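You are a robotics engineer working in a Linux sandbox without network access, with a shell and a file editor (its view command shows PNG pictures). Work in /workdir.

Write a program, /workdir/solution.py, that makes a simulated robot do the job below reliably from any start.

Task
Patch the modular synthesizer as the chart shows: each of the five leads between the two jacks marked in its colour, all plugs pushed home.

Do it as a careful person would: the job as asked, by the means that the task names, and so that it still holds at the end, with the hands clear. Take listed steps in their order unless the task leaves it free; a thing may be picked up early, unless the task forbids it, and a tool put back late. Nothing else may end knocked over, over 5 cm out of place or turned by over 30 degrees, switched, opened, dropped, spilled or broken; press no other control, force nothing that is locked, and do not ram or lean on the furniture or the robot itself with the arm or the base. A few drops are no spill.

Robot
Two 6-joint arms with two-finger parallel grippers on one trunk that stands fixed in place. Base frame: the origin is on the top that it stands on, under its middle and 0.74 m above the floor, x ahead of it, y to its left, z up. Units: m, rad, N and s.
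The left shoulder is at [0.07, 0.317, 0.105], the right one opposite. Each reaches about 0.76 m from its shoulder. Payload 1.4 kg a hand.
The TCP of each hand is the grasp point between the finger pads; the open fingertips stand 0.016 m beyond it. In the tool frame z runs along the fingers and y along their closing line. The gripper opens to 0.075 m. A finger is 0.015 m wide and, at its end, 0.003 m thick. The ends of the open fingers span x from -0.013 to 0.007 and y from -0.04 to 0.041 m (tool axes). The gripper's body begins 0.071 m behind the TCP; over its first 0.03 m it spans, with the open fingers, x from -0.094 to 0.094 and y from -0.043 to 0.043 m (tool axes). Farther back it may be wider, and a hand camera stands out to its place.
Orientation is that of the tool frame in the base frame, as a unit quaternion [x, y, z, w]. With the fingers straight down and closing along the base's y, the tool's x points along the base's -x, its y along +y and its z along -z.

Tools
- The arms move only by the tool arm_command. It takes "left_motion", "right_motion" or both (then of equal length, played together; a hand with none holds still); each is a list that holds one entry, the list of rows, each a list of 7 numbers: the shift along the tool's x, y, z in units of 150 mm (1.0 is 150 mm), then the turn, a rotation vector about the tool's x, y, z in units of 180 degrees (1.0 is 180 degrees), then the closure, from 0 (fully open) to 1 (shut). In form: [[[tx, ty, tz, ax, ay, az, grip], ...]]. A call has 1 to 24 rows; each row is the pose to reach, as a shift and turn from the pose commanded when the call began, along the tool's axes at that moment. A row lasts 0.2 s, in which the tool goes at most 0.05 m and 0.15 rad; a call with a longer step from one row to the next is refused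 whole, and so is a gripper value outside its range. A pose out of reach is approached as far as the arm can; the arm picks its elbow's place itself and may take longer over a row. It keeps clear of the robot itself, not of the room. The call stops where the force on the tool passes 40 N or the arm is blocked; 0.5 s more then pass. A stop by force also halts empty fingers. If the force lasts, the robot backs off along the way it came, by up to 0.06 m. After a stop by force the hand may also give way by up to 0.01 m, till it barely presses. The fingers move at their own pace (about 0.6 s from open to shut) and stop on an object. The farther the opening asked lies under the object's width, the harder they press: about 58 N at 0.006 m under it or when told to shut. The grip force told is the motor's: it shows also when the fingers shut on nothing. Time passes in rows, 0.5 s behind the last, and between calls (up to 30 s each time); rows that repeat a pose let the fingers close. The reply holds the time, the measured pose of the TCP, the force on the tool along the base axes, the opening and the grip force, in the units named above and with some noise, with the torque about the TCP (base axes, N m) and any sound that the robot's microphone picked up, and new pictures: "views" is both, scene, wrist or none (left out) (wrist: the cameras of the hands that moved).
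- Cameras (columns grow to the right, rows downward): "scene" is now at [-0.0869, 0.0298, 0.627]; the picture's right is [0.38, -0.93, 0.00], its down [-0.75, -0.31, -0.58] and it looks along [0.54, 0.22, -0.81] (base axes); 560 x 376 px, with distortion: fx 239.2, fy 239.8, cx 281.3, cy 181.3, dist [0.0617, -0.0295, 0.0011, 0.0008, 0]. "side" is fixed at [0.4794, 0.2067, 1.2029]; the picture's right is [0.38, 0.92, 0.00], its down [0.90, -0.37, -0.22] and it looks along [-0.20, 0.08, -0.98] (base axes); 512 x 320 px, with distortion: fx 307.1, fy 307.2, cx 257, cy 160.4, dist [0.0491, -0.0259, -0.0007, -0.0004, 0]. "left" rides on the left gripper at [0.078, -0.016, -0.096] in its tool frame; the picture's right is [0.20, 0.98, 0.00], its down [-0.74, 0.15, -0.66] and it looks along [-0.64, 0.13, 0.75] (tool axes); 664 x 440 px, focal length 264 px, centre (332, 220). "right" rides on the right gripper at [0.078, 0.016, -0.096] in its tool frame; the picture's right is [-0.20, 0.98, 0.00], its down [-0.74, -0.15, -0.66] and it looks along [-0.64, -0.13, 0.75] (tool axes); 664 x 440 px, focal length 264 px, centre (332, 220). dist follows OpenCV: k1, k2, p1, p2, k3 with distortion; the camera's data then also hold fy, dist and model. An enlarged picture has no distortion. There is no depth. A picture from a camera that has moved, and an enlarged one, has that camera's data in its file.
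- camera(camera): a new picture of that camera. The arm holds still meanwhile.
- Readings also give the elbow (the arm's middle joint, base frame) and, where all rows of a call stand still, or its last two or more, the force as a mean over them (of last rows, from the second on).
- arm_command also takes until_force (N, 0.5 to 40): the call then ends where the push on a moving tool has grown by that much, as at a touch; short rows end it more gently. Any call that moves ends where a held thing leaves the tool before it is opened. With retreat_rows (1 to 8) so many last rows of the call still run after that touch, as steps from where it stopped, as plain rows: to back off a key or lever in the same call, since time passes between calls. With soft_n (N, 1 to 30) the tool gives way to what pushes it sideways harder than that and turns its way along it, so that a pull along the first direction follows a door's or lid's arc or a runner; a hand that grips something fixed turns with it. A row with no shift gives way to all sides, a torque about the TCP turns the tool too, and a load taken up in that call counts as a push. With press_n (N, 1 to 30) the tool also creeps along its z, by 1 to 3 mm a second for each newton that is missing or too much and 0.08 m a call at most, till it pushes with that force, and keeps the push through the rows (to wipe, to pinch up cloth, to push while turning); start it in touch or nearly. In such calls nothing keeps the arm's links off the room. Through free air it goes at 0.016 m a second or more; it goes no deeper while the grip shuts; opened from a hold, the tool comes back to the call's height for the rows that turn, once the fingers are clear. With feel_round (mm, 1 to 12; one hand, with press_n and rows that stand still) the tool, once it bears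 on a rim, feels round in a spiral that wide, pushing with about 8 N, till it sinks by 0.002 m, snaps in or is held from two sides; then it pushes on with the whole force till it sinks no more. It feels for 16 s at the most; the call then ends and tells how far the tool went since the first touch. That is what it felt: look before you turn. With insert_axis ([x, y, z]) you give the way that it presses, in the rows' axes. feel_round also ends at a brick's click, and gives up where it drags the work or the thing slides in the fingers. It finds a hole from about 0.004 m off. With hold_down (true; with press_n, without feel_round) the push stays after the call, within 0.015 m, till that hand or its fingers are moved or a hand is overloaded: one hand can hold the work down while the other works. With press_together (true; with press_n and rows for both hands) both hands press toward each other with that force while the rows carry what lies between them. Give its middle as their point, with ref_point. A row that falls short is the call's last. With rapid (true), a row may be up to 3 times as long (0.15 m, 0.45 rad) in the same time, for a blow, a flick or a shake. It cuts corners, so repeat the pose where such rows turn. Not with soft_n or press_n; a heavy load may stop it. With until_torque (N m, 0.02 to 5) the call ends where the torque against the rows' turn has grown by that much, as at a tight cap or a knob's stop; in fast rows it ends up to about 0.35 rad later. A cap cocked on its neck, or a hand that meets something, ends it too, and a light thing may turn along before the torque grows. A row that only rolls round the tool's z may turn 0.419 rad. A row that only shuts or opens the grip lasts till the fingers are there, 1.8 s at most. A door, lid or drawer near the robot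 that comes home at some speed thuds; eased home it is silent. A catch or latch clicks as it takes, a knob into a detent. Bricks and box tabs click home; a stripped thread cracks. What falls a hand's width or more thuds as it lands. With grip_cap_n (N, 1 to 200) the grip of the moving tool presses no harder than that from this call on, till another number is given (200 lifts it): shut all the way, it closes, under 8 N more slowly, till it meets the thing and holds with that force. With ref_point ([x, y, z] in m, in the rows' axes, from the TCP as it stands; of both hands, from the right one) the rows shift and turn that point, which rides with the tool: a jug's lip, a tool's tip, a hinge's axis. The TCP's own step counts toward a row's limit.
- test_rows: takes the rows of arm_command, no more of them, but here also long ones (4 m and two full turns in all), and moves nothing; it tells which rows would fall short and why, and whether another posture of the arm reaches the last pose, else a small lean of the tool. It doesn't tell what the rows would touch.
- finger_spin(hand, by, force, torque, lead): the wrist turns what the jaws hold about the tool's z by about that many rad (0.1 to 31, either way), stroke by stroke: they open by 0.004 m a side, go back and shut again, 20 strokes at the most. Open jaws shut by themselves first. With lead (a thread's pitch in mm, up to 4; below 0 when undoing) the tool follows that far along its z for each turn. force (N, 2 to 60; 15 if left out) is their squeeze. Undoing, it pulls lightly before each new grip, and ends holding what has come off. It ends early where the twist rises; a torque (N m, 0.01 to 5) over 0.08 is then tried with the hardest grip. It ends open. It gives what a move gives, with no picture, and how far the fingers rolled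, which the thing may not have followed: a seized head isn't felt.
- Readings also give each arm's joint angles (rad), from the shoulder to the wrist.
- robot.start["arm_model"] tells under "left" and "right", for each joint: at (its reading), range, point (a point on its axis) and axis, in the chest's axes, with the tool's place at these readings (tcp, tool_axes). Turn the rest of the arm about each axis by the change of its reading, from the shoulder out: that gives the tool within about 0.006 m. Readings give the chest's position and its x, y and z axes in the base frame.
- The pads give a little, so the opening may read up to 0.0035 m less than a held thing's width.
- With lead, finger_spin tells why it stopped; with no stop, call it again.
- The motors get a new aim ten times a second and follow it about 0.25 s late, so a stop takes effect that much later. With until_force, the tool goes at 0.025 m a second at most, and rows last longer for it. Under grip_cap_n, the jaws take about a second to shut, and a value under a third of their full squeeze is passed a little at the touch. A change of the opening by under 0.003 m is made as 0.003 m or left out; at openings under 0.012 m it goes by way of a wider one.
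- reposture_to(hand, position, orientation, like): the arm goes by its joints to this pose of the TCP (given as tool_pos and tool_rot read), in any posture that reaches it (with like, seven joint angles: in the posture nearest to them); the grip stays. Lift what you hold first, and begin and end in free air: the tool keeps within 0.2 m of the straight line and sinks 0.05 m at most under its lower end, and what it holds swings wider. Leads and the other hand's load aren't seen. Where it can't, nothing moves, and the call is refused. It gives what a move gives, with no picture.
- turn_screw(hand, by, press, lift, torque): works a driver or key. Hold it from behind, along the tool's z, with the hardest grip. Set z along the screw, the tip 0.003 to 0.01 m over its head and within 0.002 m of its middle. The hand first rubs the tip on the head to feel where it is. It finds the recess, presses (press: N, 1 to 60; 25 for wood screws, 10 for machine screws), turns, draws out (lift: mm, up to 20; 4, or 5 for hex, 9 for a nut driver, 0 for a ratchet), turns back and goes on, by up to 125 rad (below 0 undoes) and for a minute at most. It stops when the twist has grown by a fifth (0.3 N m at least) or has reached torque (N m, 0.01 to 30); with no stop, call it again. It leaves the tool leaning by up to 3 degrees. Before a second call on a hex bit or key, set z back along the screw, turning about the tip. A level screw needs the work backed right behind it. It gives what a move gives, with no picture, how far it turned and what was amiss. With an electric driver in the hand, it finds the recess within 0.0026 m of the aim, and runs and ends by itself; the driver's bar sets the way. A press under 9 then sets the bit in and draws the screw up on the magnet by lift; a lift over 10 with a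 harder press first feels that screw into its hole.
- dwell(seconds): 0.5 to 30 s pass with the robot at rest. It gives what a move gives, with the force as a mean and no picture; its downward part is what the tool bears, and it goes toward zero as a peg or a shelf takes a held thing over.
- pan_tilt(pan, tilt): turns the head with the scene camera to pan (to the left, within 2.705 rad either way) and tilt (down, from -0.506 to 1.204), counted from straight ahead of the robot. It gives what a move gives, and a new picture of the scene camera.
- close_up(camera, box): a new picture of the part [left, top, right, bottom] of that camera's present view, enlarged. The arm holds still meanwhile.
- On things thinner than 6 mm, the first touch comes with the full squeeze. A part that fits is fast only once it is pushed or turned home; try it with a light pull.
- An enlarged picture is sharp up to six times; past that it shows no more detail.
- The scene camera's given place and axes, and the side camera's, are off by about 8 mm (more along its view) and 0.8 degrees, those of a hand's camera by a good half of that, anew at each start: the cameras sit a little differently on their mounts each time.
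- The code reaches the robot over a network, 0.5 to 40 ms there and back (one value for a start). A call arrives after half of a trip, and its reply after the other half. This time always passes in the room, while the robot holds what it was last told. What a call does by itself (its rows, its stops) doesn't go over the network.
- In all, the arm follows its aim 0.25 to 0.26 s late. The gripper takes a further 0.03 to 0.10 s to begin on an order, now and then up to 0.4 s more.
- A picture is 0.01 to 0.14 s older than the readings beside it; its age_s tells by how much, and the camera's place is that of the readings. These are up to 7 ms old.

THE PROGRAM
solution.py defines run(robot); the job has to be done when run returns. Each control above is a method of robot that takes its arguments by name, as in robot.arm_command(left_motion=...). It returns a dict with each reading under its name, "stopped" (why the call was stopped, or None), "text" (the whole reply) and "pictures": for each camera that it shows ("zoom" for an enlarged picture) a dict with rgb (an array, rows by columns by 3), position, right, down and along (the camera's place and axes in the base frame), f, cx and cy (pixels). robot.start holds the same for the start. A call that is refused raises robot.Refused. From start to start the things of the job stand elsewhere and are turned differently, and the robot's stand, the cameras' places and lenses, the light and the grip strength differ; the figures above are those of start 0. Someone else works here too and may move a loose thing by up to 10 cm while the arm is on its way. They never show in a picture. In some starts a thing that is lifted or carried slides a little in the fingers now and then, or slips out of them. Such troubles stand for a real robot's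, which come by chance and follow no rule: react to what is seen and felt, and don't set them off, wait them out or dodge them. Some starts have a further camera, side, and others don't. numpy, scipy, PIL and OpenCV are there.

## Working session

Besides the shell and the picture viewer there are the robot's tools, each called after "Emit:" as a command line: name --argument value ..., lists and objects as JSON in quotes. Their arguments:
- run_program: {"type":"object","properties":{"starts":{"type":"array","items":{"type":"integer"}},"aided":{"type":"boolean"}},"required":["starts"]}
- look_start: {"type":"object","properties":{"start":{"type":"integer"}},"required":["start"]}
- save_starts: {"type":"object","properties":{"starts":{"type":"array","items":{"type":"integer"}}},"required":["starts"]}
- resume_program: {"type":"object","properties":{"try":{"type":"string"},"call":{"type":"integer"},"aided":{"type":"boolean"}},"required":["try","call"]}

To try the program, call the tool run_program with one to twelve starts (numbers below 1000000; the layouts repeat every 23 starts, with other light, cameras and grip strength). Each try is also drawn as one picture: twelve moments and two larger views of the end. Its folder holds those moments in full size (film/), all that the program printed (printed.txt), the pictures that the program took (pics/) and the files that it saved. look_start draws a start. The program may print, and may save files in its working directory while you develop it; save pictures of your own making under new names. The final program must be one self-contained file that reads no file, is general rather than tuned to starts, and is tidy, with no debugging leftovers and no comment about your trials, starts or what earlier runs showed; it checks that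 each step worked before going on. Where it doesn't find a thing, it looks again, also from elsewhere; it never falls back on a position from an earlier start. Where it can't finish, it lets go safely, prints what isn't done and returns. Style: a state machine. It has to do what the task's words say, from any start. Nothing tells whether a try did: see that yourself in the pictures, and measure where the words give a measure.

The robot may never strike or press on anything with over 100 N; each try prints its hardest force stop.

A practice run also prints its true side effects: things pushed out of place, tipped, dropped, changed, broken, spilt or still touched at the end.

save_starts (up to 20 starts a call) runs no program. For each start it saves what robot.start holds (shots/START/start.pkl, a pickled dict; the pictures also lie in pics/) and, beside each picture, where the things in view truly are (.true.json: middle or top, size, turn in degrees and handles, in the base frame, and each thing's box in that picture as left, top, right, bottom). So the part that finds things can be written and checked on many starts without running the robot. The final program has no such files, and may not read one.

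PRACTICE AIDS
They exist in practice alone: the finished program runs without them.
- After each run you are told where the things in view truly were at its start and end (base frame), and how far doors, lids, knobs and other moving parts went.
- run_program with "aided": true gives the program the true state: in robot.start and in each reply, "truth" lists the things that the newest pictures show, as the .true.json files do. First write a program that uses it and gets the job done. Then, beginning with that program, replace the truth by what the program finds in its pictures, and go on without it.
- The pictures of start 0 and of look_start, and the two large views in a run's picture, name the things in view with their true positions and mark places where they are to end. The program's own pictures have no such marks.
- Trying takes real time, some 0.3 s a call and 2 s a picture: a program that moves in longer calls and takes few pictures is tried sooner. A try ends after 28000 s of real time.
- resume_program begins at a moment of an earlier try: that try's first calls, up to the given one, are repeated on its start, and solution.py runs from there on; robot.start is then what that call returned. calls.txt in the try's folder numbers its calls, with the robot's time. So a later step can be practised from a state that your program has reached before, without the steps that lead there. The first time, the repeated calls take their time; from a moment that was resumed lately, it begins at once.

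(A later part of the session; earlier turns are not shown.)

```bash
cd /workdir && cat src/e_arm.py src/f_room.py
```

```text
# ------------------------------------------------------------------ the arms

FULL_OPENING = 0.075
# The joints' stiffness in N m/rad, and by what share the links bend beyond what the joints read.
JOINT_STIFFNESS, UNREAD_FLEX = np.array([80.0, 80.0, 80.0, 10.0, 10.0, 10.0]), 0.3
# The spheres (x, y, z, radius) round the left hand that the robot keeps off its own arm.
GUARD_SPHERES = np.array([(0.0744, -0.0194, -0.1431, 0.0572), (-0.029, 0.0, -0.0484, 0.0859)])


class Hitch(Exception):
    """A step did not work out."""


class Snag(Hitch):
    """Something holds back the hand of the arm that is given."""


class Kinematics:
    """Closed-form kinematics of one arm, from the model that the robot gives."""

    def __init__(self, start, side):
        model, used = start["arm_model"][side], [0, 1, 3, 4, 5, 6]
        chest = Pose(start["chest position"], np.transpose(start["chest axes"]))
        self.level = np.array([0, 0, np.pi / 2, 0, np.pi / 2, 0])
        self.range = np.array(model["range"])[used]
        chain, points, axes = chest, [], []
        for k, angle in zip(used, self.level):
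            point, axis = np.array(model["point"][k]), unit(model["axis"][k])
            points.append(chain.out(point))
            axes.append(chain.R @ axis)
            R = exp_rot(axis * (angle - model["at"][k]))
            chain = chain * Pose(point - R @ point, R)
        tool = chain * Pose(model["tcp"], Rotation.from_matrix(np.transpose(model["tool_axes"])).as_matrix())
        wrist = np.array([points[4][0], points[4][1], points[5][2]])
        self.base, self.wrist, self.tool_R = points[0] * [1, 1, 0], tool.into(wrist), tool.R
        self.shoulder = (points[1] - self.base)[[0, 2]]
        self.upper, self.fore = (points[2] - points[1])[[0, 2]], (points[3] - points[2])[[0, 2]]
        self.link = wrist[0] - points[3][0]
        self.signs = np.sign([axes[0][2], 1, 1, 1, axes[4][2], axes[5][0]])
        self.guard = GUARD_SPHERES * [1, 1 if side == "left" else -1, 1, 1]

    def outward(self, point):
        return bearing(np.asarray(point) - self.base)

    def facing(self, pose):
        """The bearing of the hand's camera side, counted without a jump over the wrist's whole range."""
        outward = self.outward(pose.out(self.wrist))
        return outward + (bearing(pose.R[:, 0]) - outward) % (2 * np.pi)

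    def radius(self, point):
        return float(np.hypot(*(point - self.base)[:2]))

    def joints(self, pose):
        """The joint angles for a tool pose, limits not applied; the arm is stretched towards one that is too far."""
        wrist = pose.out(self.wrist) - self.base
        turn = bearing(wrist)
        c, s = np.cos(turn), np.sin(turn)
        R = np.array([[c, s, 0], [-s, c, 0], [0, 0, 1]]) @ pose.R @ self.tool_R.T
        pitch, yaw = np.arctan2(-R[2, 0], R[0, 0]), np.arcsin(np.clip(R[1, 0], -1, 1))
        roll = np.arctan2(-R[1, 2], R[1, 1])
        reach = np.array([np.hypot(*wrist[:2]), wrist[2]]) - self.shoulder \
            - self.link * np.array([np.cos(pitch), -np.sin(pitch)])
        a, b = np.hypot(*self.upper), np.hypot(*self.fore)
        d = np.clip(np.hypot(*reach), abs(a - b) + 0.001, a + b - 0.001)
        reach = d * unit(reach)
        upper = np.arctan2(reach[0], reach[1]) - np.arccos((a * a + d * d - b * b) / (2 * a * d))
        rest = reach - a * np.array([np.sin(upper), np.cos(upper)])
        fore = np.arctan2(rest[0], rest[1]) - np.arctan2(*self.fore)
        upper -= np.arctan2(*self.upper)
        return self.level + self.signs * [turn, upper, fore - upper, pitch - fore, yaw, roll]

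    def links(self, q):
        """The places of shoulder, elbow, the forearm's end and the wrist at these joint angles."""
        turn, *bends = (self.signs * (q - self.level))[:4]
        points = [self.shoulder]
        for (x, z), angle in zip((self.upper, self.fore, (self.link, 0.0)), np.cumsum(bends)):
            c, s = np.cos(angle), np.sin(angle)
            points.append(points[-1] + [c * x + s * z, c * z - s * x])
        return self.base + np.array(points) @ [heading(turn), UP]

    def tool(self, q):
        a = self.signs * (q - self.level)
        R = Rotation.from_euler("ZYZ", [a[0], a[1:4].sum(), a[4]]).as_matrix() @ exp_rot([a[5], 0, 0]) @ self.tool_R
        return Pose(self.links(q)[-1] - R @ self.wrist, R)

    def sweep(self, corners):
        """Poses a few centimetres apart that lead through the corners, by even turns of the joints."""
        joints, path = [self.joints(pose) for pose in corners], []
        for a, b in zip(joints, joints[1:]):
            n = int(np.abs((b - a) * [3, 3, 3, 2, 2, 1]).max() / 0.2) + 1
            path += [self.tool(a + (b - a) * k / n) for k in range(1, n + 1)]
        return path[:-1] + corners[-1:]

    def slack(self, pose):
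        """How far a pose is within reach: rad to a joint's limit, or tenths of a metre to the arm's own body."""
        q = self.joints(pose)
        slack = min((q - self.range[:, 0]).min(), (self.range[:, 1] - q).min())
        if slack < -0.2:
            return float(slack)
        centres, (shoulder, elbow, _, wrist) = pose.out(self.guard[:, :3]), self.links(q)
        if np.linalg.norm(wrist - pose.out(self.wrist)) > 1e-4:
            return -1.0
        gaps = np.minimum(rod_distance(centres, self.base, self.base + 0.075 * UP) - 0.05,
                          rod_distance(centres, shoulder, elbow) - 0.0202) - self.guard[:, 3]
        return float(min(slack, 10 * gaps.min()))

    def eased(self, pose, slack=0.05):
        """The pose, tipped or moved outwards as little as it takes to reach it; None if nothing helps."""
        out = heading(self.outward(pose.out(self.wrist)))
        changes = [(angle, shift) for angle in np.radians(np.arange(0, 61, 3)) for shift in np.arange(0, 0.07, 0.01)]
        for angle, shift in sorted(changes, key=lambda change: change[0] + 12 * change[1]):
            eased = Pose(pose.p + shift * out, exp_rot(np.cross(out, UP) * angle) @ pose.R)
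            if self.slack(eased) > slack:
                return eased
        return None

    def loaded(self, pose, point, force):
        """The command under which the soft joints keep the tool at `pose` while its `point` pushes with `force`."""
        q = self.joints(pose)
        torque = np.array([(self.tool(q + dq).out(point) - pose.out(point)) @ force for dq in 1e-5 * np.eye(6)]) / 1e-5
        return self.tool(q + (1 + UNREAD_FLEX) * torque / JOINT_STIFFNESS)


class Arm:
    """One arm with its hand camera.

    `aim` is the commanded tool pose and `pose` the measured one; `snapped` is set when a plug is heard to snap home.
    `pinch` is where the pads meet, as the camera sees it.
    """

    def __init__(self, robot, side):
        self.robot, self.side = robot, side
        self.kin = Kinematics(robot.start, side)
        self.absorb(robot.start)
        self.aim, self.jaws, self.snapped, self.pinch = self.pose, FULL_OPENING, False, PINCH
        pictures = robot.start["pictures"]
        self.lens = View(pictures[side]) if side in pictures else self.look()
        self.mount = self.pose.inverse() * self.lens.pose

    def absorb(self, reply):
        side = self.side
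        self.reply = reply
        self.pose = Pose(reply[side + "_tool_pos"], Rotation.from_quat(reply[side + "_tool_rot"]).as_matrix())
        self.opening, self.force = reply[side + "_opening"], float(np.linalg.norm(reply[side + "_contact_force"]))

    def motion(self, poses):
        closure = float(np.clip(1 - self.jaws / FULL_OPENING, 0, 1))
        steps = [self.aim.inverse() * pose for pose in poses]
        return {self.side + "_motion": [[[*map(float, s.p / 0.15), *map(float, log_rot(s.R) / np.pi), closure]
                                         for s in steps]]}

    def reaches(self, poses):
        return "fall short" not in self.robot.test_rows(**self.motion(poses))["text"]

    def follow(self, poses, step=0.025, turn=0.1, hold=0, **options):
        """Go through the poses on straight lines, in rows of at most `step` and `turn`."""
        rows, last = [], self.aim
        for pose in poses:
            shift, twist = pose.p - last.p, log_rot(last.R.T @ pose.R)
            n = max(1, int(np.ceil(max(np.linalg.norm(shift) / step, np.linalg.norm(twist) / turn))))
            rows += [Pose(last.p + shift * k / n, last.R @ exp_rot(twist * k / n)) for k in range(1, n + 1)]
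            last = pose
        rows += [last] * hold
        for k in range(0, len(rows), 24):
            self.absorb(self.robot.arm_command(**self.motion(rows[k:k + 24]), **options))
            self.aim, text = rows[k:k + 24][-1], self.reply["text"]
            self.snapped |= "snap" in text
            if "commanded pose is now the measured" in text:
                self.aim = self.pose
                raise Hitch(self.reply["stopped"])
            if "out of reach" in text:
                self.settle()
                break

    def settle(self):
        """Command the pose that the arm has, after a call that left its command somewhere else."""
        reply, side, self.aim = self.reply, self.side, self.pose
        with suppress(self.robot.Refused):
            self.absorb(self.robot.reposture_to(hand=side, position=reply[side + "_tool_pos"],
                                                orientation=reply[side + "_tool_rot"], like=reply[side + "_joint angles"]))

    def go(self, pose, **options):
        self.follow([pose], **options)

    def shift(self, delta, **options):
        self.go(self.aim.shifted(delta), **options)

    def corrected(self, target):
        """The command, moved by what the measured pose lacks of the target."""
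        lag = self.aim.p - self.pose.p
        return Pose(target.p + unit(lag) * min(np.linalg.norm(lag), 0.012), target.R @ self.pose.R.T @ self.aim.R)

    def lag(self, direction, point=np.zeros(3)):
        """How far a point of the tool trails its command."""
        return float((self.aim.out(point) - self.pose.out(point)) @ direction)

    def bear(self, rest, point, way, ahead, force):
        """Exert a force along `way` at a point of the tool that is `ahead` of the command `rest`; tells how far it is then."""
        self.go(self.kin.loaded(rest.shifted(way * ahead), point, force * way), step=0.004, turn=0.04)
        return (self.pose.out(point) - rest.out(point)) @ way - UNREAD_FLEX * self.lag(way, point)

    def set_jaws(self, opening, **options):
        self.jaws = opening
        self.go(self.aim, **options)

    def look(self, centre=None, zoom=1.0):
        """A picture of the hand camera, enlarged about a point if one is given."""
        if centre is None:
            reply = self.robot.camera(camera=self.side)
            return View(reply["pictures"][self.side])
        self.lens.pose = self.pose * self.mount
        return enlarge(self.robot, self.side, self.lens, centre, zoom)


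def enlarge(robot, camera, lens, centre, zoom):
    half = lens.size / (2.0 * zoom)
    middle = np.clip(lens.project(centre), half, lens.size - half)
    box = [float(v) for v in np.r_[middle - half, middle + half]]
    return View(robot.close_up(camera=camera, box=box)["pictures"]["zoom"])


class Head:
    """The scene camera on its pan and tilt mount."""

    def __init__(self, robot):
        self.robot = robot
        self.lens = View(robot.start["pictures"]["scene"])

    def look(self, centre, radius):
        """An undistorted picture of what lies within `radius` of a point; turns the head if it has to."""
        sight = np.asarray(centre) - self.lens.pose.p
        half = self.lens.f * radius / np.linalg.norm(sight)
        if not self.lens.inside(self.lens.project(centre), min(1.3 * half, 0.4 * self.lens.size[1])):
            tilt = min(np.arctan2(-sight[2], np.hypot(*sight[:2])), 1.2)
            self.lens = View(self.robot.pan_tilt(pan=bearing(sight), tilt=float(tilt))["pictures"]["scene"])
        return enlarge(self.robot, "scene", self.lens, centre, max(self.lens.size[1] / (2 * half), 1.05))


# ------------------------------------------------------------------ keeping clear of things

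# The hand as spheres in the tool frame: a finger (x, z, radius) and the body (x, y, z, radius).
FINGER = np.array([(0.004, 0.013, 0.003), (-0.010, 0.013, 0.003), (0.003, -0.003, 0.005), (-0.016, -0.003, 0.005),
                   (0.001, -0.028, 0.009), (-0.030, -0.028, 0.009), (0.000, -0.056, 0.013), (-0.048, -0.054, 0.013),
                   (-0.082, -0.072, 0.012)])
BODY = np.array([(x, y, -0.094, 0.023) for x in (-0.012, -0.070) for y in (-0.022, 0.022)]
                + [(-0.044, 0, -0.125, 0.042), (-0.044, 0, -0.166, 0.038)])
TABLE = (np.array([-0.08, -0.38]), np.array([0.53, 0.95]))
BENCH = (np.array([0.508, -0.2, -1.0]), np.array([2.0, 2.0, 0.135]))
KNOB_ROW, CORD_ZONE, CORD_LENGTH, BRUSH = 0.078, 0.13, 0.36, 0.005


def hand_spheres(arm, pose, opening):
    """Centres and radii of the spheres that cover a hand; the eight at the fingertips come first."""
    fingers = [(x, side * (opening / 2 + r), z, r) for x, z, r in FINGER for side in (-1, 1)]
    camera = [(*arm.mount.p, 0.017), (*(arm.mount.p + BODY[-2, :3]) / 2, 0.012)]
    spheres = np.r_[fingers, BODY, camera]
    return pose.out(spheres[:, :3]), spheres[:, 3]


class Cord:
    """The cord from a hand at `pose` to the lead's other end, which is `fixed` if that plug is seated.

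    `winding` is the angle by which it is wound round the fingers.
    """

    def __init__(self, kin, pose, end, fixed, winding):
        self.kin, self.pose, self.end, self.fixed, self.winding = kin, pose, end, fixed, winding

    def moved(self, pose):
        turn = self.kin.facing(pose) - self.kin.facing(self.pose)
        orbit = wrap(bearing(self.end - pose.p) - bearing(self.end - self.pose.p))
        return Cord(self.kin, pose, self.end, self.fixed, self.winding + turn - orbit)

    def strain(self, held):
        """By how much the cord is drawn out beyond a safe length."""
        plug = held.moved(self.pose)
        way = self.end - plug.point(PLUG_LENGTH)
        bends = np.arccos(np.clip([-plug.axis @ unit(way), -unit(way)[2]], -1, 1))
        wound = max(abs(self.winding) - 1.0 - 2.1 * abs(held.axis[0]), 0)
        needed = np.linalg.norm(way) + 0.018 * np.sum(bends - np.sin(bends)) + 0.03 * wound
        return self.fixed * max(needed - 0.8 * CORD_LENGTH, 0)


class Room:
    """Where the synthesizer, the chart and the seated plugs are, and how far the arms keep from them."""

    def __init__(self, arms):
        self.arms = arms
        self.panel = self.chart = None
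        self.seated = {}

    def as_seen(self, panel):
        """The room, with the synthesizer and the chart moved to where a hand sees the panel."""
        room = copy(self)
        room.panel, room.chart = panel, panel * self.panel.inverse() * self.chart
        return room

    def jack_point(self, jack, height=0.0):
        return self.panel.out(jack_place(jack) + UP * height)

    def free_jacks(self):
        return [jack for jack in JACKS if jack not in self.seated]

    def level_at(self, point):
        """The height of what lies under a point."""
        x, y, _ = self.panel.into(point)
        return PANEL_Z if CASE_X[0] < x < CASE_X[1] and abs(y) < CASE_Y and point[2] > PANEL_Z - 0.008 else 0.0

    def chart_distance(self, points):
        return box_distance(self.chart.into(points), [-0.3, -0.216, -0.2], [0.17, 0.216, 0.006])

    def case_distance(self, points):
        return box_distance(self.panel.into(points), [CASE_X[0], -CASE_Y, -1.0], [CASE_X[1], CASE_Y, 0.002])

    def intrusion(self, plug):
        """How far, and which way, a plug that lies beside the case seems to be inside it."""
        if self.level_at(plug.middle):
            return np.zeros(3)
        ends = np.array([plug.point(SHAFT_LENGTH), plug.point(0.062)])
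        normal = unit([(self.case_distance(plug.middle + step) - self.case_distance(plug.middle - step)) * (step[2] == 0)
                       for step in 0.001 * np.eye(3)])
        return -normal * max(BARREL_RADIUS - self.case_distance(ends).min(), 0)

    def cord_distance(self, points):
        """The distance to the space over the panel that the cords of seated plugs may fill."""
        if not self.seated:
            return np.ones(len(points))
        places = np.array([jack_place(jack) for jack in self.seated])
        low, high = places.min(axis=0) - 0.06, places.max(axis=0) + [0.06, 0.06, CORD_ZONE]
        return box_distance(self.panel.into(points), low, high)

    def may_hook(self, arm, pose):
        """Whether the hand's body or camera is so near that the loop of a patched cord could lie over it."""
        points, radii = hand_spheres(arm, pose, 0.0)
        spans = Counter()
        for jack, colour in self.seated.items():
            spans[colour] += np.linalg.norm(points - self.jack_point(jack, 0.045), axis=1)[-8:] - radii[-8:]
        return any(span.min() < CORD_LENGTH + 0.04 for colour, span in spans.items()
                   if list(self.seated.values()).count(colour) == 2)

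    def distance(self, points, ignore=None):
        """The distance to the nearest thing that stands on the table or beside it."""
        distances = [box_distance(points, *BENCH), rod_distance(points, 0 * UP, UP) - 0.04]
        if self.panel is not None:
            local = self.panel.into(points)
            knobs = box_distance(local, [KNOB_ROW - 0.011, -0.135, 0], [KNOB_ROW + 0.011, 0.135, 0.015])
            distances += [knobs, self.chart_distance(points)]
            distances += [rod_distance(local, jack_place(jack), jack_place(jack) + 0.04 * UP) - BARREL_RADIUS
                          for jack in self.seated if jack != ignore]
        return np.min(distances, axis=0)

    def in_sight(self, eye, places, height):
        """Which places lie on the table (height 0) or the panel, with neither chart nor case in front of them."""
        def crosses(frame, low, high):
            a, b = frame.into(eye), frame.into(places)
            share = a[2] / np.where(b[..., 2] == a[2], 1e-9, a[2] - b[..., 2])
            at = (a + share[..., None] * (b - a))[..., :2]
            return (share > 0) & (share < 1.15) & np.all((at > low) & (at < high), axis=-1)

        on_case = crosses(self.panel, [CASE_X[0], -CASE_Y], [CASE_X[1], CASE_Y])
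        if height:
            return on_case
        on_table = np.all((places[..., :2] > TABLE[0]) & (places[..., :2] < TABLE[1]), axis=-1)
        return on_table & ~on_case & ~crosses(self.chart, [-0.13, -0.2], [0.16, 0.2])

    def loose_plugs(self, view, colour, centre, half, known=None):
        """The plugs of a colour that lie about within `half` of `centre`, or near a `known` one; the clearest first."""
        def apart(plug, point):
            return np.linalg.norm(np.cross(point - plug.middle, unit(plug.middle - view.pose.p)))

        plugs = [plug for height in (0.0, PANEL_Z) for plug in
                 lying_plugs(view, colour, centre, half, height, lambda p: self.in_sight(view.pose.p, p, height))]
        if known is not None:
            plugs.append(tracked_plug(view, known, self.level_at(known.middle)))
        standing = [self.jack_point(jack, 0.0175) for jack in self.seated if self.seated[jack] == colour]
        loose = []
        for plug in sorted(plugs, key=lambda p: -p.score):
            if plug.score > 0.45 and self.case_distance(plug.middle) > -0.02 \
                    and all(apart(plug, point) > 0.022 + 0.015 * plug.axis[2] ** 2 for point in standing) \
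                    and all(apart(plug, other.middle) > 0.012 for other in loose):
                loose.append(plug)
        return loose

    def clutter(self, view, colour):
        """Places on the table where a picture shows leads of other colours."""
        places = grid(*(np.arange(low, high, 0.004) for low, high in zip(*TABLE)))
        pixels = view.project(places)
        others = sum(member for other, member in colour_maps(view).items() if other != colour)
        return places[(view.sample(others, pixels) > 0.5) & view.inside(pixels) & self.in_sight(view.pose.p, places, 0)]

    def clearance(self, arm, pose, opening, held=None, touching=False, ignore=None, reach=0.0):
        """The least gap between the arm at this pose and anything else; negative if its slack is less than `reach`.

        `held` is a plug in the tool frame. With `touching`, the fingertips may rest on the table or the panel,
        and brush a side of the case.
        """
        if arm.kin.slack(pose) < reach:
            return -1.0
        _, elbow, fore, wrist = arm.kin.links(arm.kin.joints(pose))
        motor = wrist + 0.072 * unit(np.cross(wrist - fore, np.cross(UP, wrist - arm.kin.base)))
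        points, radii = hand_spheres(arm, pose, opening)
        points, radii = np.r_[points, np.linspace(fore, elbow, 5), [motor]], np.r_[radii, np.full(6, 0.037)]
        if held is not None:
            points = np.r_[points, pose.out([held.tip, held.middle, held.point(PLUG_LENGTH)])]
            radii = np.r_[radii, 0.003, BARREL_RADIUS, 0.003]
        ground = points[:, 2].copy() if self.panel is None else np.minimum(points[:, 2], self.case_distance(points))
        if touching:
            ground[:8] = 1.0 if self.level_at(pose.p) else self.case_distance(points[:8]) + BRUSH
        gaps = [ground, self.distance(points, ignore)]
        for other in self.arms:
            if other is not arm:
                joints = [*other.kin.links(other.kin.joints(other.pose)), other.pose.p]
                gaps += [rod_distance(points, a, b) - 0.08 for a, b in zip(joints, joints[1:])]
        return float((np.min(gaps, axis=0) - radii).min())

    def route(self, arm, goal, held=None, cord=None):
        """Poses that lead from the arm's aim to the goal with the most room, and the least gap on the way."""
        kin, start = arm.kin, arm.kin.eased(arm.aim, 0.0) or arm.pose

        def raised(pose, height, reach):
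            offset = (pose.p - kin.base) * [1, 1, 0]
            p = kin.base + unit(offset) * np.clip(np.linalg.norm(offset), 0.2 * (reach < 1), reach)
            return kin.eased(Pose(p + UP * max(height, pose.p[2]), pose.R), 0.07)

        options = [[]]
        for height in (0.11, 0.16, 0.21, 0.27):
            first, last = raised(start, height, 1.0), raised(goal, height, 1.0)
            options += [[first], [first, last], [first, raised(start, height, 0.27), raised(goal, height, 0.27), last]]
        best = (np.inf, None, -1.0)
        for vias in options:
            if all(via is not None for via in vias):
                path = kin.sweep([start, *vias, goal])
                cost, least, trailing = 0.0, np.inf, cord
                for before, pose in zip([start] + path, path):
                    points, radii = hand_spheres(arm, pose, arm.jaws)
                    swept = np.linalg.norm(points - hand_spheres(arm, before, arm.jaws)[0], axis=1)
                    gap = max(self.clearance(arm, pose, arm.jaws, held), -0.05)
                    among_cords = np.clip(1 - (self.cord_distance(points) - radii) / 0.02, 0, 2)
                    trailing = trailing and trailing.moved(pose)
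                    taut = trailing.strain(held) if trailing else 0.0
                    tight = 600 * max(0.025 - gap, 0) + 8000 * max(0.008 - gap, 0)
                    cost += swept.max() * (1 + tight + 400 * taut) + 6 * (swept * among_cords).max()
                    least = min(least, gap)
                    if cost > best[0]:
                        break
                else:
                    best = (cost, path, least)
        return best[1:]
```

```bash
cd /workdir && cat src/c_plug.py; cat dbg.py; cat exp/full.py exp/short.py; cat build.sh res.sh st.sh seg.sh
```

```text
# ------------------------------------------------------------------ colours and plugs

# Log ratios red/green and blue/green.
CHROMA = {"red": [(1.35, -0.25), (0.85, -0.10)], "yellow": [(0.18, -1.0)], "green": [(-0.72, -0.85)],
          "blue": [(-0.52, 0.60)], "purple": [(0.68, 0.74)], "ground": [(0.23, -0.42), (0.04, -0.08), (0.58, -0.50)]}

# Outlines as (distance behind the tip, radius).
SHAFT = [(0.0, 0.0017), (0.0025, 0.0032), (0.030, 0.0032)]
BARREL = [(0.030, 0.006), (0.031, 0.007), (0.062, 0.007), (0.065, 0.0052)]
BOOT = [(0.065, 0.0042), (0.075, 0.0028)]
SHAFT_LENGTH, BARREL_MIDDLE, BARREL_RADIUS, PLUG_LENGTH = 0.030, 0.0475, 0.007, 0.075


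def colour_maps(view):
    """For each lead colour, how surely each pixel has it (0 to 1)."""
    if not hasattr(view, "maps"):
        log = np.log(cv2.GaussianBlur(view.rgb.astype(np.float32), (0, 0), 0.7) + 7.0)
        a, b = log[..., 0] - log[..., 1], log[..., 2] - log[..., 1]
        weights = {name: sum(np.exp(-np.hypot(a - p, b - q) / 0.09) for p, q in shades) for name, shades in CHROMA.items()}
        total = sum(weights.values()) + 1e-30
        view.maps = {name: (weight / total).astype(np.float32) for name, weight in weights.items() if name != "ground"}
    return view.maps


class Plug:
    """A plug by the middle of its barrel and the direction in which its tip points."""

    def __init__(self, colour, middle, axis, score=0.0):
        self.colour, self.middle, self.axis, self.score = colour, np.array(middle, float), unit(axis), score

    def point(self, behind_tip):
        return self.middle + (BARREL_MIDDLE - behind_tip) * self.axis

    @property
    def tip(self):
        return self.point(0.0)

    def moved(self, pose):
        return Plug(self.colour, pose.out(self.middle), pose.R @ self.axis, self.score)

    def shifted(self, delta):
        return Plug(self.colour, self.middle + delta, self.axis, self.score)

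    def frame(self, eye):
        side = unit(np.cross(self.axis, eye - self.middle))
        return Pose(self.middle, np.column_stack([self.axis, side, np.cross(self.axis, side)]))


def silhouette(view, frame, outline, count):
    """Evenly spread points (in the plug's frame), pixels and outward normals of a turned part's silhouette."""
    angles = np.linspace(0, 2 * np.pi, 48, endpoint=False)
    points = np.concatenate([np.column_stack([0 * angles + BARREL_MIDDLE - s, r * np.cos(angles), r * np.sin(angles)])
                             for s, r in outline])
    pixels = view.project(frame.out(points))
    order = cv2.convexHull(pixels.astype(np.float32), returnPoints=False).ravel()
    order = np.r_[order, order[0]]
    along = np.r_[0, np.cumsum(np.linalg.norm(np.diff(pixels[order], axis=0), axis=1))]
    at = (np.arange(count) + 0.5) / count * along[-1]
    local = np.column_stack([np.interp(at, along, points[order, k]) for k in range(3)])
    edge = np.diff(pixels[order], axis=0)[np.clip(np.searchsorted(along, at) - 1, 0, len(order) - 2)]
    normals = unit(np.column_stack([edge[:, 1], -edge[:, 0]]))
    spots = view.project(frame.out(local))
    normals *= np.sign(np.sum(normals * (spots - spots.mean(axis=0)), axis=1))[:, None]
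    return local, spots, normals, pixels[order[:-1]].astype(np.float32)


def barrel_outline(view, frame):
    """The border of the coloured patch that the barrel makes in the picture."""
    local, spots, normals, hull = silhouette(view, frame, BARREL, 100)
    nearer = BOOT if frame.into(view.pose.p)[0] < 0 else SHAFT
    local2, spots2, normals2, hull2 = silhouette(view, frame, nearer, 40)

    def depth(polygon, pixels):
        return np.array([cv2.pointPolygonTest(polygon, (float(u), float(v)), True) for u, v in pixels])

    pixel = view.f * 0.001 / frame_depth(view, frame)
    free, cut = depth(hull2, spots) < -0.3 * pixel, depth(hull, spots2) > 0.8 * pixel
    return np.r_[local[free], local2[cut]], np.r_[spots[free], spots2[cut]], np.r_[normals[free], -normals2[cut]]


def frame_depth(view, frame):
    return max(view.pose.into(frame.p)[2], 0.02)


def colour_edges(view, colour, spots, normals, reach, width):
    """Along each normal, the offset at which the colour ends, and how clearly."""
    step = max(width / 6, 0.25)
    n, k = int(reach / step) + 1, max(int(round(width / step)), 2)
    offsets = np.arange(-n - 2 * k, n + 2 * k + 1) * step
    pixels = spots[:, None] + offsets[None, :, None] * normals[:, None]
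    member = view.sample(colour_maps(view)[colour], pixels)
    sums = np.cumsum(member, axis=1)
    at = np.arange(2 * k, 2 * k + 2 * n + 1)
    drop = ((sums[:, at - 1] - sums[:, at - 1 - k]) - (sums[:, at + k] - sums[:, at])) / k
    best = at[np.argmax(drop - 0.15 * np.abs(offsets[at]) / reach, axis=1)]
    clarity = np.clip(drop.max(axis=1), 0, 1) * view.inside(pixels[:, [0, -1]]).all(axis=1)
    rgb = view.sample(view.rgb, pixels).astype(float)
    window = np.take_along_axis(rgb, (best[:, None] + np.arange(-k, k + 1))[..., None], axis=1)
    inner, outer = window[:, :k // 2 + 1].mean(axis=1), window[:, -(k // 2 + 1):].mean(axis=1)
    contrast = inner - outer
    share = np.sum((window - outer[:, None]) * contrast[:, None], axis=2) / (np.sum(contrast ** 2, axis=1) + 1)[:, None]
    return offsets[best] + (np.clip(share, 0, 1).sum(axis=1) - k - 0.5) * step, clarity


def fit_plug(view, plug, prior, hidden=None, reaches=(0.007, 0.004, 0.002, 0.001, 0.001)):
    """Fit the barrel's outline to the picture.

    `prior` gives a plug's deviations from what is known, in standard deviations, and `hidden` tells which
    points of the outline may be covered. The result's score is the share of the outline that fits.
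    """
    for reach in reaches:
        frame = plug.frame(view.pose.p)
        scale = view.f / frame_depth(view, frame)
        local, spots, normals = barrel_outline(view, frame)
        if hidden is not None:
            free = ~hidden(frame.out(local))
            local, spots, normals = local[free], spots[free], normals[free]
        if len(local) < 12:
            return Plug(plug.colour, plug.middle, plug.axis)
        offset, clarity = colour_edges(view, plug.colour, spots, normals, reach * scale, max(0.0008 * scale, 2.0))
        edges, weight = spots + offset[:, None] * normals, np.clip((clarity - 0.25) / 0.35, 0, 1)
        doubt = max(0.15 * reach * scale, 0.5)

        def moved(x):
            return frame * Pose(x[:3], exp_rot([0.0, x[3], x[4]]))

        def misses(x):
            return np.sum((view.project(moved(x).out(local)) - edges) * normals, axis=1)

        def residuals(x):
            miss, pose = misses(x) / doubt, moved(x)
            robust = np.sign(miss) * np.sqrt(np.log1p(miss ** 2))
            return np.r_[0.5 * weight * robust, prior(Plug(plug.colour, pose.p, pose.R[:, 0]))]

        x = least_squares(residuals, np.zeros(5), x_scale=[0.001] * 3 + [0.03] * 2, max_nfev=25).x
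        score = np.mean((weight > 0.3) & (np.abs(misses(x)) < max(0.0005 * scale, 1.0)))
        plug = Plug(plug.colour, moved(x).p, moved(x).R[:, 0], score)
    return plug


def bar_kernel(angle, step, along, across):
    """An averaging kernel over a bar that spans `along` in the direction `angle`, and `across` on both sides."""
    n = int(np.hypot(max(np.abs(along)), across[1]) / step) + 1
    dx, dy = np.mgrid[-n:n + 1, -n:n + 1] * step
    u, v = dx * np.cos(angle) + dy * np.sin(angle), np.abs(dy * np.cos(angle) - dx * np.sin(angle))
    bar = (u >= along[0]) & (u <= along[1]) & (v >= across[0]) & (v <= across[1])
    return (bar / bar.sum()).astype(np.float32)


def tip_evidence(view, plug):
    """Positive if the dark boot and the cord lie at the plug's tail and the bare shaft at its tip."""
    side = unit(np.cross(plug.axis, view.pose.p - plug.middle))

    def strip(image, distances, width):
        points = plug.middle + np.multiply.outer(distances, plug.axis)[:, None] \
            + np.multiply.outer(np.linspace(-width, width, 9), side)
        return view.sample(image, view.project(points)).astype(float)

    def tailness(sign):
        light = strip(view.rgb, sign * np.linspace(0.021, 0.026, 6), 0.002).max(axis=2)
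        cord = strip(colour_maps(view)[plug.colour], sign * np.linspace(0.030, 0.042, 7), 0.004).max(axis=1)
        return cord.mean() - 0.7 * np.log(np.percentile(light, 70) + 15)

    return tailness(-1) - tailness(1)


def colour_beyond(view, plug):
    """How much the colour goes on past the barrel's two ends (0 to 2), as it does along a cord near the camera."""
    frame = plug.frame(view.pose.p)
    _, spots, normals, _ = silhouette(view, frame, BARREL, 100)
    outside = view.sample(colour_maps(view)[plug.colour],
                          (spots + normals * 0.003 * view.f / frame_depth(view, frame))[None])[0]
    forwards = normals @ unit(view.project(plug.tip) - view.project(plug.middle))
    return outside[forwards > 0.7].mean() + outside[forwards < -0.7].mean()


def resting_height(axis):
    """How high the middle of a plug is over what it rests on."""
    return max(-BARREL_MIDDLE * axis[2] + 0.001, BARREL_RADIUS * np.hypot(*axis[:2]) + 0.015 * abs(axis[2]))


def off_surface(plug, height):
    """By how many standard deviations a plug fails to rest on a level surface; it may hang by its cord."""
    gap = (plug.middle[2] - resting_height(plug.axis) - height) / 0.003
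    return 1.5 * np.sqrt(np.log1p(gap ** 2)) if gap > 0 else gap


def tracked_plug(view, known, height):
    """The plug that lies or hangs about as it did when it was seen from elsewhere."""
    def prior(plug):
        return [off_surface(plug, height), *(plug.axis - known.axis) / 0.1, *(plug.middle - known.middle) / 0.015]

    shifts = [0 * UP] + [0.011 * heading(angle) for angle in np.radians(np.arange(0, 360, 60))]
    guesses = [fit_plug(view, known.shifted(shift), prior, reaches=(0.006, 0.003)) for shift in shifts]
    plug = fit_plug(view, max(guesses, key=lambda guess: guess.score), prior, reaches=(0.002, 0.001))
    plug.score -= 0.25 * colour_beyond(view, plug)
    return plug


def resting_plug(view, colour, place, along, height):
    """The plug, lying or propped on its tip, that best explains a bar seen at `place` on a level surface."""
    def prior(plug):
        return [off_surface(plug, height), plug.axis[2] / 0.3]

    def merit(plug):
        return plug.score + 0.2 * np.clip(tip_evidence(view, plug), -1, 0.7) - 0.1 * abs(plug.axis[2])

    sight = unit(place - view.pose.p)
    across = unit(sight - sight @ along * along)
    guesses = []
    for share in np.sin(np.radians([0, 22, 45, 70])) / -across[2]:
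        for sign in (1, -1) if share < 1 else ():
            axis = share * across + sign * np.sqrt(1 - share ** 2) * along
            middle = place + sight * (height + resting_height(axis) - place[2]) / sight[2]
            guesses.append(fit_plug(view, Plug(colour, middle, axis), prior, reaches=(0.005, 0.0025)))
    return max((fit_plug(view, plug, prior, reaches=(0.002, 0.001)) for plug in sorted(guesses, key=merit)[-3:]), key=merit)


def lying_plugs(view, colour, centre, half, height, in_sight):
    """The plugs of a colour on a level surface, within `half` of `centre`, at places that `in_sight` allows."""
    step = 0.001
    xs, ys = (np.arange(c - half, c + half, step) for c in centre[:2])
    places = grid(xs, ys) + UP * (height + BARREL_RADIUS)
    pixels = view.project(places)
    member = view.sample(colour_maps(view)[colour], pixels) * (view.inside(pixels) & in_sight(places))
    solid = member
    for operation, size in ((cv2.MORPH_CLOSE, 3), (cv2.MORPH_OPEN, 9)):
        solid = cv2.morphologyEx(solid, operation, cv2.getStructuringElement(cv2.MORPH_ELLIPSE, (size, size)))
    if solid.max() < 0.5:
        return []
    angles = np.radians(np.arange(0, 180, 10))
    match = np.array([cv2.filter2D(0.5 * (member + solid), -1, bar_kernel(a, step, (-0.018, 0.018), (0, 0.0062)))
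                      - 0.7 * cv2.filter2D(solid, -1, bar_kernel(a, step, (-0.018, 0.018), (0.012, 0.016)))
                      for a in angles])
    best, plugs = match.max(axis=0), []
    for _ in range(4):
        i, j = np.unravel_index(best.argmax(), best.shape)
        if best[i, j] < 0.4:
            break
        along, offset = heading(angles[match[:, i, j].argmax()]), places - places[i, j]
        bar = (np.abs(offset @ along) < 0.034) & (np.abs(offset @ np.cross(UP, along)) < 0.012)
        best[bar] = 0
        weight = solid[bar] * (solid[bar] > 0.4) + 1e-9
        plugs.append(resting_plug(view, colour, weight @ places[bar] / weight.sum(), along, height))
        plugs[-1].score -= 0.25 * colour_beyond(view, plugs[-1])
    return plugs


def litter_round(view, plug, colours):
    """Places round a plug, at its height, where the picture shows other parts of leads of these colours."""
    places = plug.middle + grid(*[np.arange(-0.07, 0.07, 0.002)] * 2).reshape(-1, 3)
    pixels, scale = view.project(places), view.f / view.pose.into(plug.middle)[2]
    own = np.any([rod_distance(pixels, *view.project([plug.point(a), plug.point(b)])) < radius * scale
                  for a, b, radius in ((0.0, 0.102, 0.005), (0.034, 0.062, 0.0095))], axis=0)
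    member = view.sample(sum(colour_maps(view)[colour] for colour in colours), pixels[None])[0]
    return places[(member > 0.6) & view.inside(pixels) & ~own]


def standing_plug(view, colour, panel, jack):
    """The plug that stands in a jack; its `rise` tells by how much it is short of home."""
    def prior(plug):
        return np.r_[(panel.into(plug.middle) - jack_place(jack))[:2] / 0.0003, (plug.axis @ panel.R)[:2] / 0.02]

    middles = [panel.out(jack_place(jack) + UP * (BARREL_MIDDLE - depth)) for depth in (SHAFT_LENGTH, 0.021, 0.012)]
    plug = max((fit_plug(view, Plug(colour, middle, -panel.R[:, 2]), prior, reaches=(0.004, 0.002, 0.0015))
                for middle in middles), key=lambda fit: fit.score)
    plug.rise = panel.into(plug.middle)[2] - BARREL_MIDDLE + SHAFT_LENGTH
    return plug


def caught_cords(view, panel, jack):
    """Cords that run out from under a standing plug's barrel, the clearest first.

    Each is given by its place a little way out, its direction, and the side on which it passes the shaft (panel's frame).
    """
    foot, eye, runs = jack_place(jack), panel.into(view.pose.p), []
    for angle, turn, slope in product(np.radians(np.arange(0, 360, 10)), np.radians([-120, -90, -65, 65, 90, 120]), (0, 0.25, 0.5)):
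        runs.append((foot + 0.0055 * heading(angle) + 0.002 * UP, unit(heading(angle + turn) + slope * UP), heading(angle)))
    starts, ways, sides = np.transpose(runs, (1, 0, 2))
    points = starts[:, None] + np.linspace(0.003, 0.024, 15)[:, None] * ways[:, None]
    flank = 0.0042 * unit(np.cross(ways[:, None], eye - points))
    spot, top = view.project(panel.out([foot + 0.002 * UP, foot + 0.036 * UP]))
    pixels = [view.project(panel.out(points + k * flank)) for k in (0, -1, 1)]
    seen = rod_distance(pixels[0], spot, top) > 0.0085 * view.f / np.linalg.norm(eye - foot)
    scores = np.max([np.sum(seen * (view.sample(member, pixels[0]) - 0.7 * view.sample(member, pixels[1])
                                    - 0.7 * view.sample(member, pixels[2])), axis=1)
                     for member in colour_maps(view).values()], axis=0) / np.maximum(seen.sum(axis=1), 9)
    cords = []
    for k in np.argsort(-scores):
        if scores[k] > 0.5 and all(ways[k] @ way < 0.5 for _, way, _ in cords):
            cords.append((starts[k] + 0.023 * ways[k], ways[k], sides[k]))
    return cords


# Where the pads hold a plug, in the tool frame, and how far behind its tip: by the barrel, the cord or the shaft.
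PINCH, FINGERTIP = np.array([-0.003, 0.0, 0.011]), 0.016
PINCH_AT, CORD_AT, SHAFT_AT = 0.051, 0.088, 0.016
RADIUS_AT = {PINCH_AT: BARREL_RADIUS, CORD_AT: 0.0022, SHAFT_AT: 0.0032}


def pitch_in_hand(held):
    """The angle from the fingers' direction to a held plug's, counted towards the camera's side."""
    return float(np.arctan2(held.axis[0], held.axis[2]))


def pinch_on(held):
    """The point of a held plug's axis that lies between the pads."""
    return held.middle + (PINCH - held.middle) @ held.axis * held.axis


def plug_in_hand(colour, pitch, pinch=PINCH, behind_tip=PINCH_AT):
    axis = np.array([np.sin(pitch), 0, np.cos(pitch)])
    return Plug(colour, pinch + (behind_tip - BARREL_MIDDLE) * axis, axis)


def shaft_end(view, plug):
    """The pixel of the plug's tip, by the outline of the shaft's end near where it is expected; None if it is not seen."""
    _, spots, normals, _ = silhouette(view, plug.frame(view.pose.p), SHAFT[:2] + [(0.010, SHAFT[1][1])], 60)
    tip, millimetre = view.project(plug.tip), 0.001 * view.f / view.pose.into(plug.tip)[2]
    ahead = unit(tip - view.project(plug.middle))
    light = np.log(cv2.GaussianBlur(view.rgb.astype(np.float32).mean(axis=2), (0, 0), 0.2 * millimetre) + 10)
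    slopes = np.dstack(np.gradient(light)[::-1]) * millimetre
    steps = grid(np.arange(-12, 13, 0.2), np.arange(-1, 1.1, 0.2)).reshape(-1, 3)[:, :2]
    shifts = millimetre * steps @ [ahead, [-ahead[1], ahead[0]]]

    def edge(part, beyond=0.0):
        slope = view.sample(slopes, shifts[:, None] + spots[part] + beyond * millimetre * ahead)
        return np.mean((np.sum(slope * normals[part], axis=2) ** 2 / (np.sum(slope ** 2, axis=2) + 0.0005)) ** 3, axis=1)

    cap, sides = normals @ ahead > 0.3, np.abs(normals @ ahead) < 0.15
    match = 0.6 * edge(cap) + 0.4 * edge(sides) - 0.3 * edge(sides, 7.0) - 0.015 * np.abs(steps[:, 0] - 1)
    return tip + shifts[match.argmax()] if match.max() > 0.55 else None


def held_plug(view, expected):
    """The plug between the fingers, from a hand camera's view whose pose is given in the tool frame."""
    maps = colour_maps(view)
    member, foreign = maps[expected.colour], cv2.dilate(sum(maps.values()) - maps[expected.colour], np.ones((15, 15)))

    def hidden(points):
        eye = view.pose.p
        at_fingertips = points[:, 0] + np.maximum(points[:, 2] - FINGERTIP, 0) * (eye[0] - points[:, 0]) / (points[:, 2] - eye[2])
        return ((points[:, 1] - points[:, 1].mean()) * np.sign(eye[1]) > 0.0042) & (at_fingertips < 0.011) \
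            | (view.sample(foreign, view.project(points)[None])[0] > 0.9)

    def prior(plug):
        miss = np.cross(plug.middle - PINCH, plug.axis)[1]
        return [plug.middle[1] / 0.004, plug.axis[1] / 0.025, miss / 0.006, (plug.middle - PINCH) @ plug.axis / 0.015]

    def unmoved(plug):
        return np.r_[plug.middle - expected.middle, plug.tip - expected.tip] / 0.0001

    def merit(plug):
        swing = abs(wrap(pitch_in_hand(plug) - pitch_in_hand(expected)))
        return plug.score - 0.1 * swing - expected.score * min(0.6 * swing + 30 * np.linalg.norm(plug.tip - expected.tip), 0.15)

    along, across = np.mgrid[-0.027:0.0271:0.003, -0.0105:0.0106:0.007]
    sign, guesses = np.where((np.abs(along) < 0.017) & (np.abs(across) < 0.007), 1.0, -0.7), []
    for pitch in pitch_in_hand(expected) + np.radians(np.arange(-108, 109, 6)):
        for behind_tip in np.arange(0.033, 0.0651, 0.004):
            plug = plug_in_hand(expected.colour, pitch, pinch_on(expected), behind_tip)
            points = plug.frame(view.pose.p).out(np.stack([along, across, 0 * along], -1))
            guesses.append((np.sum(view.sample(member, view.project(points)) * sign), pitch, plug))
    guesses.sort(key=lambda guess: -guess[0])
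    other = next(guess for guess in guesses if abs(guess[1] - guesses[0][1]) > 0.35)
    fits = [fit_plug(view, plug, prior, hidden) for plug in (guesses[0][2], other[2], expected)]
    best = max(*fits, *(fit_plug(view, expected, known, hidden, (0.0015, 0.001)) for known in (prior, unmoved)), key=merit)
    if best.score < 0.7:
        nearby = [plug_in_hand(expected.colour, pitch_in_hand(expected) + change, PINCH + [x, 0, z], BARREL_MIDDLE)
                  for change, x, z in product((-0.4, 0, 0.4), (-0.008, 0, 0.008), (-0.008, 0, 0.008))]
        fits = sorted((fit_plug(view, plug, prior, hidden, (0.005, 0.003)) for plug in nearby), key=merit)
        best = max(best, *(fit_plug(view, plug, prior, hidden, (0.002, 0.001, 0.001)) for plug in fits[-4:]), key=merit)
    for change, slide in product((-0.13, 0.13), (-0.004, 0.004)):
        if best.score < 0.85:
            axis = exp_rot([0, change, 0]) @ best.axis
            best = max(best, fit_plug(view, Plug(best.colour, best.middle + slide * axis, axis), prior, hidden), key=merit)
    end = shaft_end(view, best) if abs(pitch_in_hand(best)) < 0.5 else None
    if end is None:
        return best
    lead = 0.0011 * np.cross([0, 1, 0], unit(best.tip - view.pose.p))  # the barrel's outline puts the tip that far short
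    whole = fit_plug(view, best, lambda plug: np.r_[prior(plug), view.project(plug.tip + lead) - end], hidden,
                     (0.004, 0.002, 0.001, 0.001))
    return whole.shifted(lead) if whole.score > 0.6 * best.score else best


np.set_printoptions(precision=4,suppress=True,linewidth=220)
_LOG=open('log.txt','w')
def log(*a):
    print(*a,file=_LOG); _LOG.flush()
def things(r,name): return [t for t in r.get('truth',[]) if t['name']==name]
def extra(a): return [l.replace('hand out of reach, approached as far as the arm can','OOR')[:130] for l in a.reply['text'].split('\n') if not l.startswith(('left_','right_','chest','head ','time','stops so far')) and 'joints allow' not in l]
def say(a,tag=''):
    log('   ',a.side[0],tag,'t%.1f'%a.reply['time'],'p',a.pose.p.round(3),'z',a.pose.R[:,2].round(2),'f%d'%np.degrees(bearing(a.pose.R[:,0])),'err',np.round((a.pose.p-a.aim.p)*1e3,1),'F',np.array(a.reply[a.side+'_contact_force']),'o',a.opening,a.reply[a.side+'_grip_force'],*extra(a))
def true_panel(c,yaw):
    R=exp_rot(UP*np.radians(yaw+90)); return Pose(np.array([c[0],c[1],PANEL_Z])+R@[-0.028,0,0],R)
def ps(p): return None if p is None else '%s %s ax%s dir%d pitch%d s%.2f'%(p.colour,p.middle.round(4),p.axis.round(2),np.degrees(bearing(p.axis)),np.degrees(pitch_in_hand(p)),p.score)
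_N=[0]; _LIMIT=[2000]
class Spy:
    def __init__(s,r): s.r=r; s.start=r.start; s.Refused=r.Refused; s.time=0
    def __getattr__(s,n):
        def f(**k):
            if _N[0]>_LIMIT[0]: raise SystemError('call budget')
            rep=getattr(s.r,n)(**k); _N[0]+=1; s.time=rep.get('time',s.time)
            for c,p in (rep.get('pictures') or {}).items():
                log('      pic call',_N[0],n,k.get('camera',''),*[(t['name'][0],t['centre'],t['tilt']) for t in rep.get('truth',[]) if 'plug' in t['name'] and t['name'].startswith(str(_JOB[0].colour if _JOB else ''))])
            return rep
        return f
_JOB=[]
def _wrap(owner,name,show):
    f=owner[name] if isinstance(owner,dict) else getattr(owner,name)
    def g(*a,**k):
        r=f(*a,**k); show(r,*a,**k); return r
    g.__name__=name
    if isinstance(owner,dict): owner[name]=g
    else: setattr(owner,name,g)
_wrap(Arm,'follow',lambda r,a,*x,**k: say(a,'T' if k.get('turn')==0.145 else ''))
_wrap(Room,'loose_plugs',lambda r,*a,**k: log('      loose',[ps(p) for p in r]))
_wrap(Room,'route',lambda r,*a,**k: log('      route',r[0] and len(r[0]),'gap %.3f'%r[1],'top %.2f'%max(p.p[2] for p in r[0] or [a[2]])))
_wrap(globals(),'held_plug',lambda r,*a,**k: log('      held',ps(r),'tip',r.tip))
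_wrap(globals(),'fit_panel',lambda r,*a,**k: log('      panel',r[0].p,np.degrees(log_rot(r[0].R)).round(1),len(r[1]),*([{k:round(float(v),2) for k,v in r[1].items()}] if len(a[2])==15 and a[3]==0.01 and _JOB[0].room.seated else [])))
_wrap(globals(),'best_drop',lambda r,*a,**k: log('      drop',r and ps(a[2].moved(r))))
_wrap(globals(),'best_pivot',lambda r,*a,**k: log('      pivot',r and (r.spot.round(3),'push',int(np.degrees(bearing(r.push))),'slant',int(np.degrees(r.slant)),np.degrees(r.leans).round(),'L%.3f'%r.length,'strain %.3f w%d'%(a[3].moved(r.pose(0,-0.022)).strain(a[2]),np.degrees(a[3].moved(r.pose(0,-0.022)).winding)))))
_wrap(globals(),'best_stance',lambda r,*a,**k: log('      stance',a[5],'r%.3f'%a[1].kin.radius(a[2].out(jack_place(a[5]))),'pitch%d'%np.degrees(pitch_in_hand(a[3])),'%.2f'%r[0],r[1] is not None and int(np.degrees(bearing(r[1][:,0])))))
_wrap(globals(),'standing_plug',lambda r,*a,**k: log('      standing',a[3],'rise %.4f s%.2f'%(r.rise,r.score)))
_wrap(Job,'tip_over_jack',lambda r,j: log('      tip',(r*1e3).round(1),'tilt',np.degrees((j.left.pose.R@j.held.axis)@j.panel.R)[:2].round(1),'k%.1f'%(j.farther[2]*1e3)))
_wrap(Arm,'settle',lambda r,a: log('      settle'))
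_wrap(globals(),'lookout',lambda r,*a: log('      lookout',a[2].round(2),r and r.p.round(2)))
_wrap(Arm,'reaches',lambda r,*a: r or log('      unreachable'))
_wrap(Job,'choose_grip',lambda r,j,*a,**k: log('      grip',r and (j.grip.arm.side,j.grip.to_insert,j.grip.at,np.round(np.array(j.grip.gaps)*1e3).tolist(),ps(j.grip.plug),j.grip.pose.R[:,2].round(2),int(np.degrees(bearing(j.grip.pose.R[:,0]))),'pin%.1f'%(j.grip.arm.pinch[1]*1e3))))
import pickle,io,base64,zlib,types
class _P(pickle.Pickler):
    def persistent_id(s,o):
        if isinstance(o,Spy): return 'robot'
        if isinstance(o,type) and globals().get(o.__name__) is o and o.__name__ in _OWN: return o.__name__
        if isinstance(o,np.ndarray) and o.size>50000: return 'big'
_OWN=('Job','Arm','Head','Room','Pose','View','Plug','Kinematics','Cord','Grip')
def snapshot(job,name):
    b=io.BytesIO(); _P(b).dump((job,name,_N[0])); open('state_%d_%s.pkl'%(_N[0],name),'wb').write(b.getvalue())
def restore(robot,blob):
    spy=Spy(robot); spy.time=robot.start.get('time',0)
    class U(pickle.Unpickler):
        def persistent_load(s,i): return spy if i=='robot' else None if i=='big' else globals()[i]
    job,name,_N[0]=U(io.BytesIO(zlib.decompress(base64.b64decode(blob)))).load(); _JOB[:]=[job]
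    for a in job.room.arms: a.__dict__.setdefault('pinch',PINCH)
    for k in ('shunned_rots','shunned_spots'): job.__dict__.setdefault(k,[])
    return job,getattr(job,name)
def drive(job,state,until=None,hook=None,calls=1500):
    _JOB[:]=[job]; _LIMIT[0]=_N[0]+calls
    while state:
        snapshot(job,state.__name__)
        log('==',state.__name__,job.colour,'call',_N[0],'t%.0f'%job.robot.time)
        name=state.__name__; t0=__import__('time').process_time()
        try: state=state()
        except (Hitch,job.robot.Refused) as e:
            t='SNAG' if isinstance(e,Snag) else str(e).replace('stopped in ','').replace('(left hand)','')
            log('HITCH',t); state=job.after(e)
        t0=__import__('time').process_time()-t0
        if t0>4: log('      cpu %.0f'%t0)
        if hook: hook(job,name)
        if until and until(job,name): break
    print('seated',len(job.room.seated),'home',len(job.home),'hitches',sum(job.hitches.values()))
def peek(job,name):
    if name=='lift_clear':
        job.head.look(job.room.panel.out([0.03,0,0.04]),0.24)
def jac(kin,q):
    p=kin.tool(q); J=np.zeros((6,6))
    for i in range(6):
        d=kin.tool(q+1e-5*np.eye(6)[i]); J[:,i]=np.r_[d.p-p.p,log_rot(d.R@p.R.T)]/1e-5
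    return J
def jlog(a):
    q=np.array(a.reply[a.side+'_joint angles'])[[0,1,3,4,5,6]]; qm=a.kin.joints(a.pose); qc=a.kin.joints(a.aim)
    tau=jac(a.kin,qm).T@np.r_[a.force,a.reply[a.side+'_moment']]
    log('      J dq',((qc-qm)*1e3).round(1),'tau',tau.round(2),'M',a.reply[a.side+'_moment'],'qerr',((q-qm)*1e3).round(0))
_wrap(Job,'meet_case',lambda r,j,p,w: log('      wall %.1f slant %d'%((r.spot-p.spot)@p.push*1e3,np.degrees(r.slant))))
_wrap(Job,'room_near',lambda r,j,a,p: r is j.room or log('      drift',((j.room.panel.into(p)-r.panel.into(p))*1e3).round(0)))
_wrap(globals(),'caught_cords',lambda r,*a: log('      cords',[(int(np.degrees(bearing(w))),round(float(w[2]),1),int(np.degrees(bearing(n)))) for p,w,n in r]))
def run(robot):
    job=Job(Spy(robot)); drive(job,job.survey,hook=peek,until=lambda j,n: sum(j.hitches.values())>=14 or j.setbacks>12,calls=2400)
def run(robot):
    job=Job(Spy(robot)); drive(job,job.survey,hook=peek,until=lambda j,n: sum(j.hitches.values())>=3 or len(j.home)>=3 or _N[0]>330,calls=500)
#!/bin/bash
# build.sh [exp]  -> solution.py
cd /workdir
if [ -n "$1" ]; then cat src/*.py dbg.py exp/$1.py > solution.py; else cat src/*.py > solution.py; fi
python3 -m py_compile solution.py
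#!/bin/bash
# res.sh RUN CALL EXP : build solution.py that resumes from a snapshot (variable BLOB)
cd /workdir
cat src/*.py dbg.py > solution.py
python3 -c "
import glob,zlib,base64
f=sorted(glob.glob('runs/$1/state_$2_*.pkl'),key=lambda f:__import__('os').path.getmtime(f))[-1]; import sys; print(f,file=sys.stderr)
print('BLOB=%r'%base64.b64encode(zlib.compress(open(f,'rb').read())))" >> solution.py
cat exp/$3.py >> solution.py
python3 -m py_compile solution.py
#!/bin/bash
# st.sh RUN : one-line story of states
./lg.sh $1 | awk '/^==/{ if($2=="choose_lead"){printf "\n[%s] ",$5} else if($2=="search"||$2=="revisit"){printf "%s:%s ",$2,$3} else if($2!="choose_jack"&&$2!="withdraw"&&$2!="check"&&$2!="take"){printf "%s%s ",substr($2,1,4),($2=="turn_plug"||$2=="take_aim"||$2=="lay_down")?$5:""} } /^HITCH/{printf "<<%s>> ",substr($0,7,28)}'; echo
#!/bin/bash
# seg.sh RUN FROM TO : log between state headers with these call numbers
./lg.sh $1 | awk -v a=$2 -v b=$3 '/^==/{f=($5>=a&&$5<b)} f' | grep -v "${X:-route\|pic call}"
```

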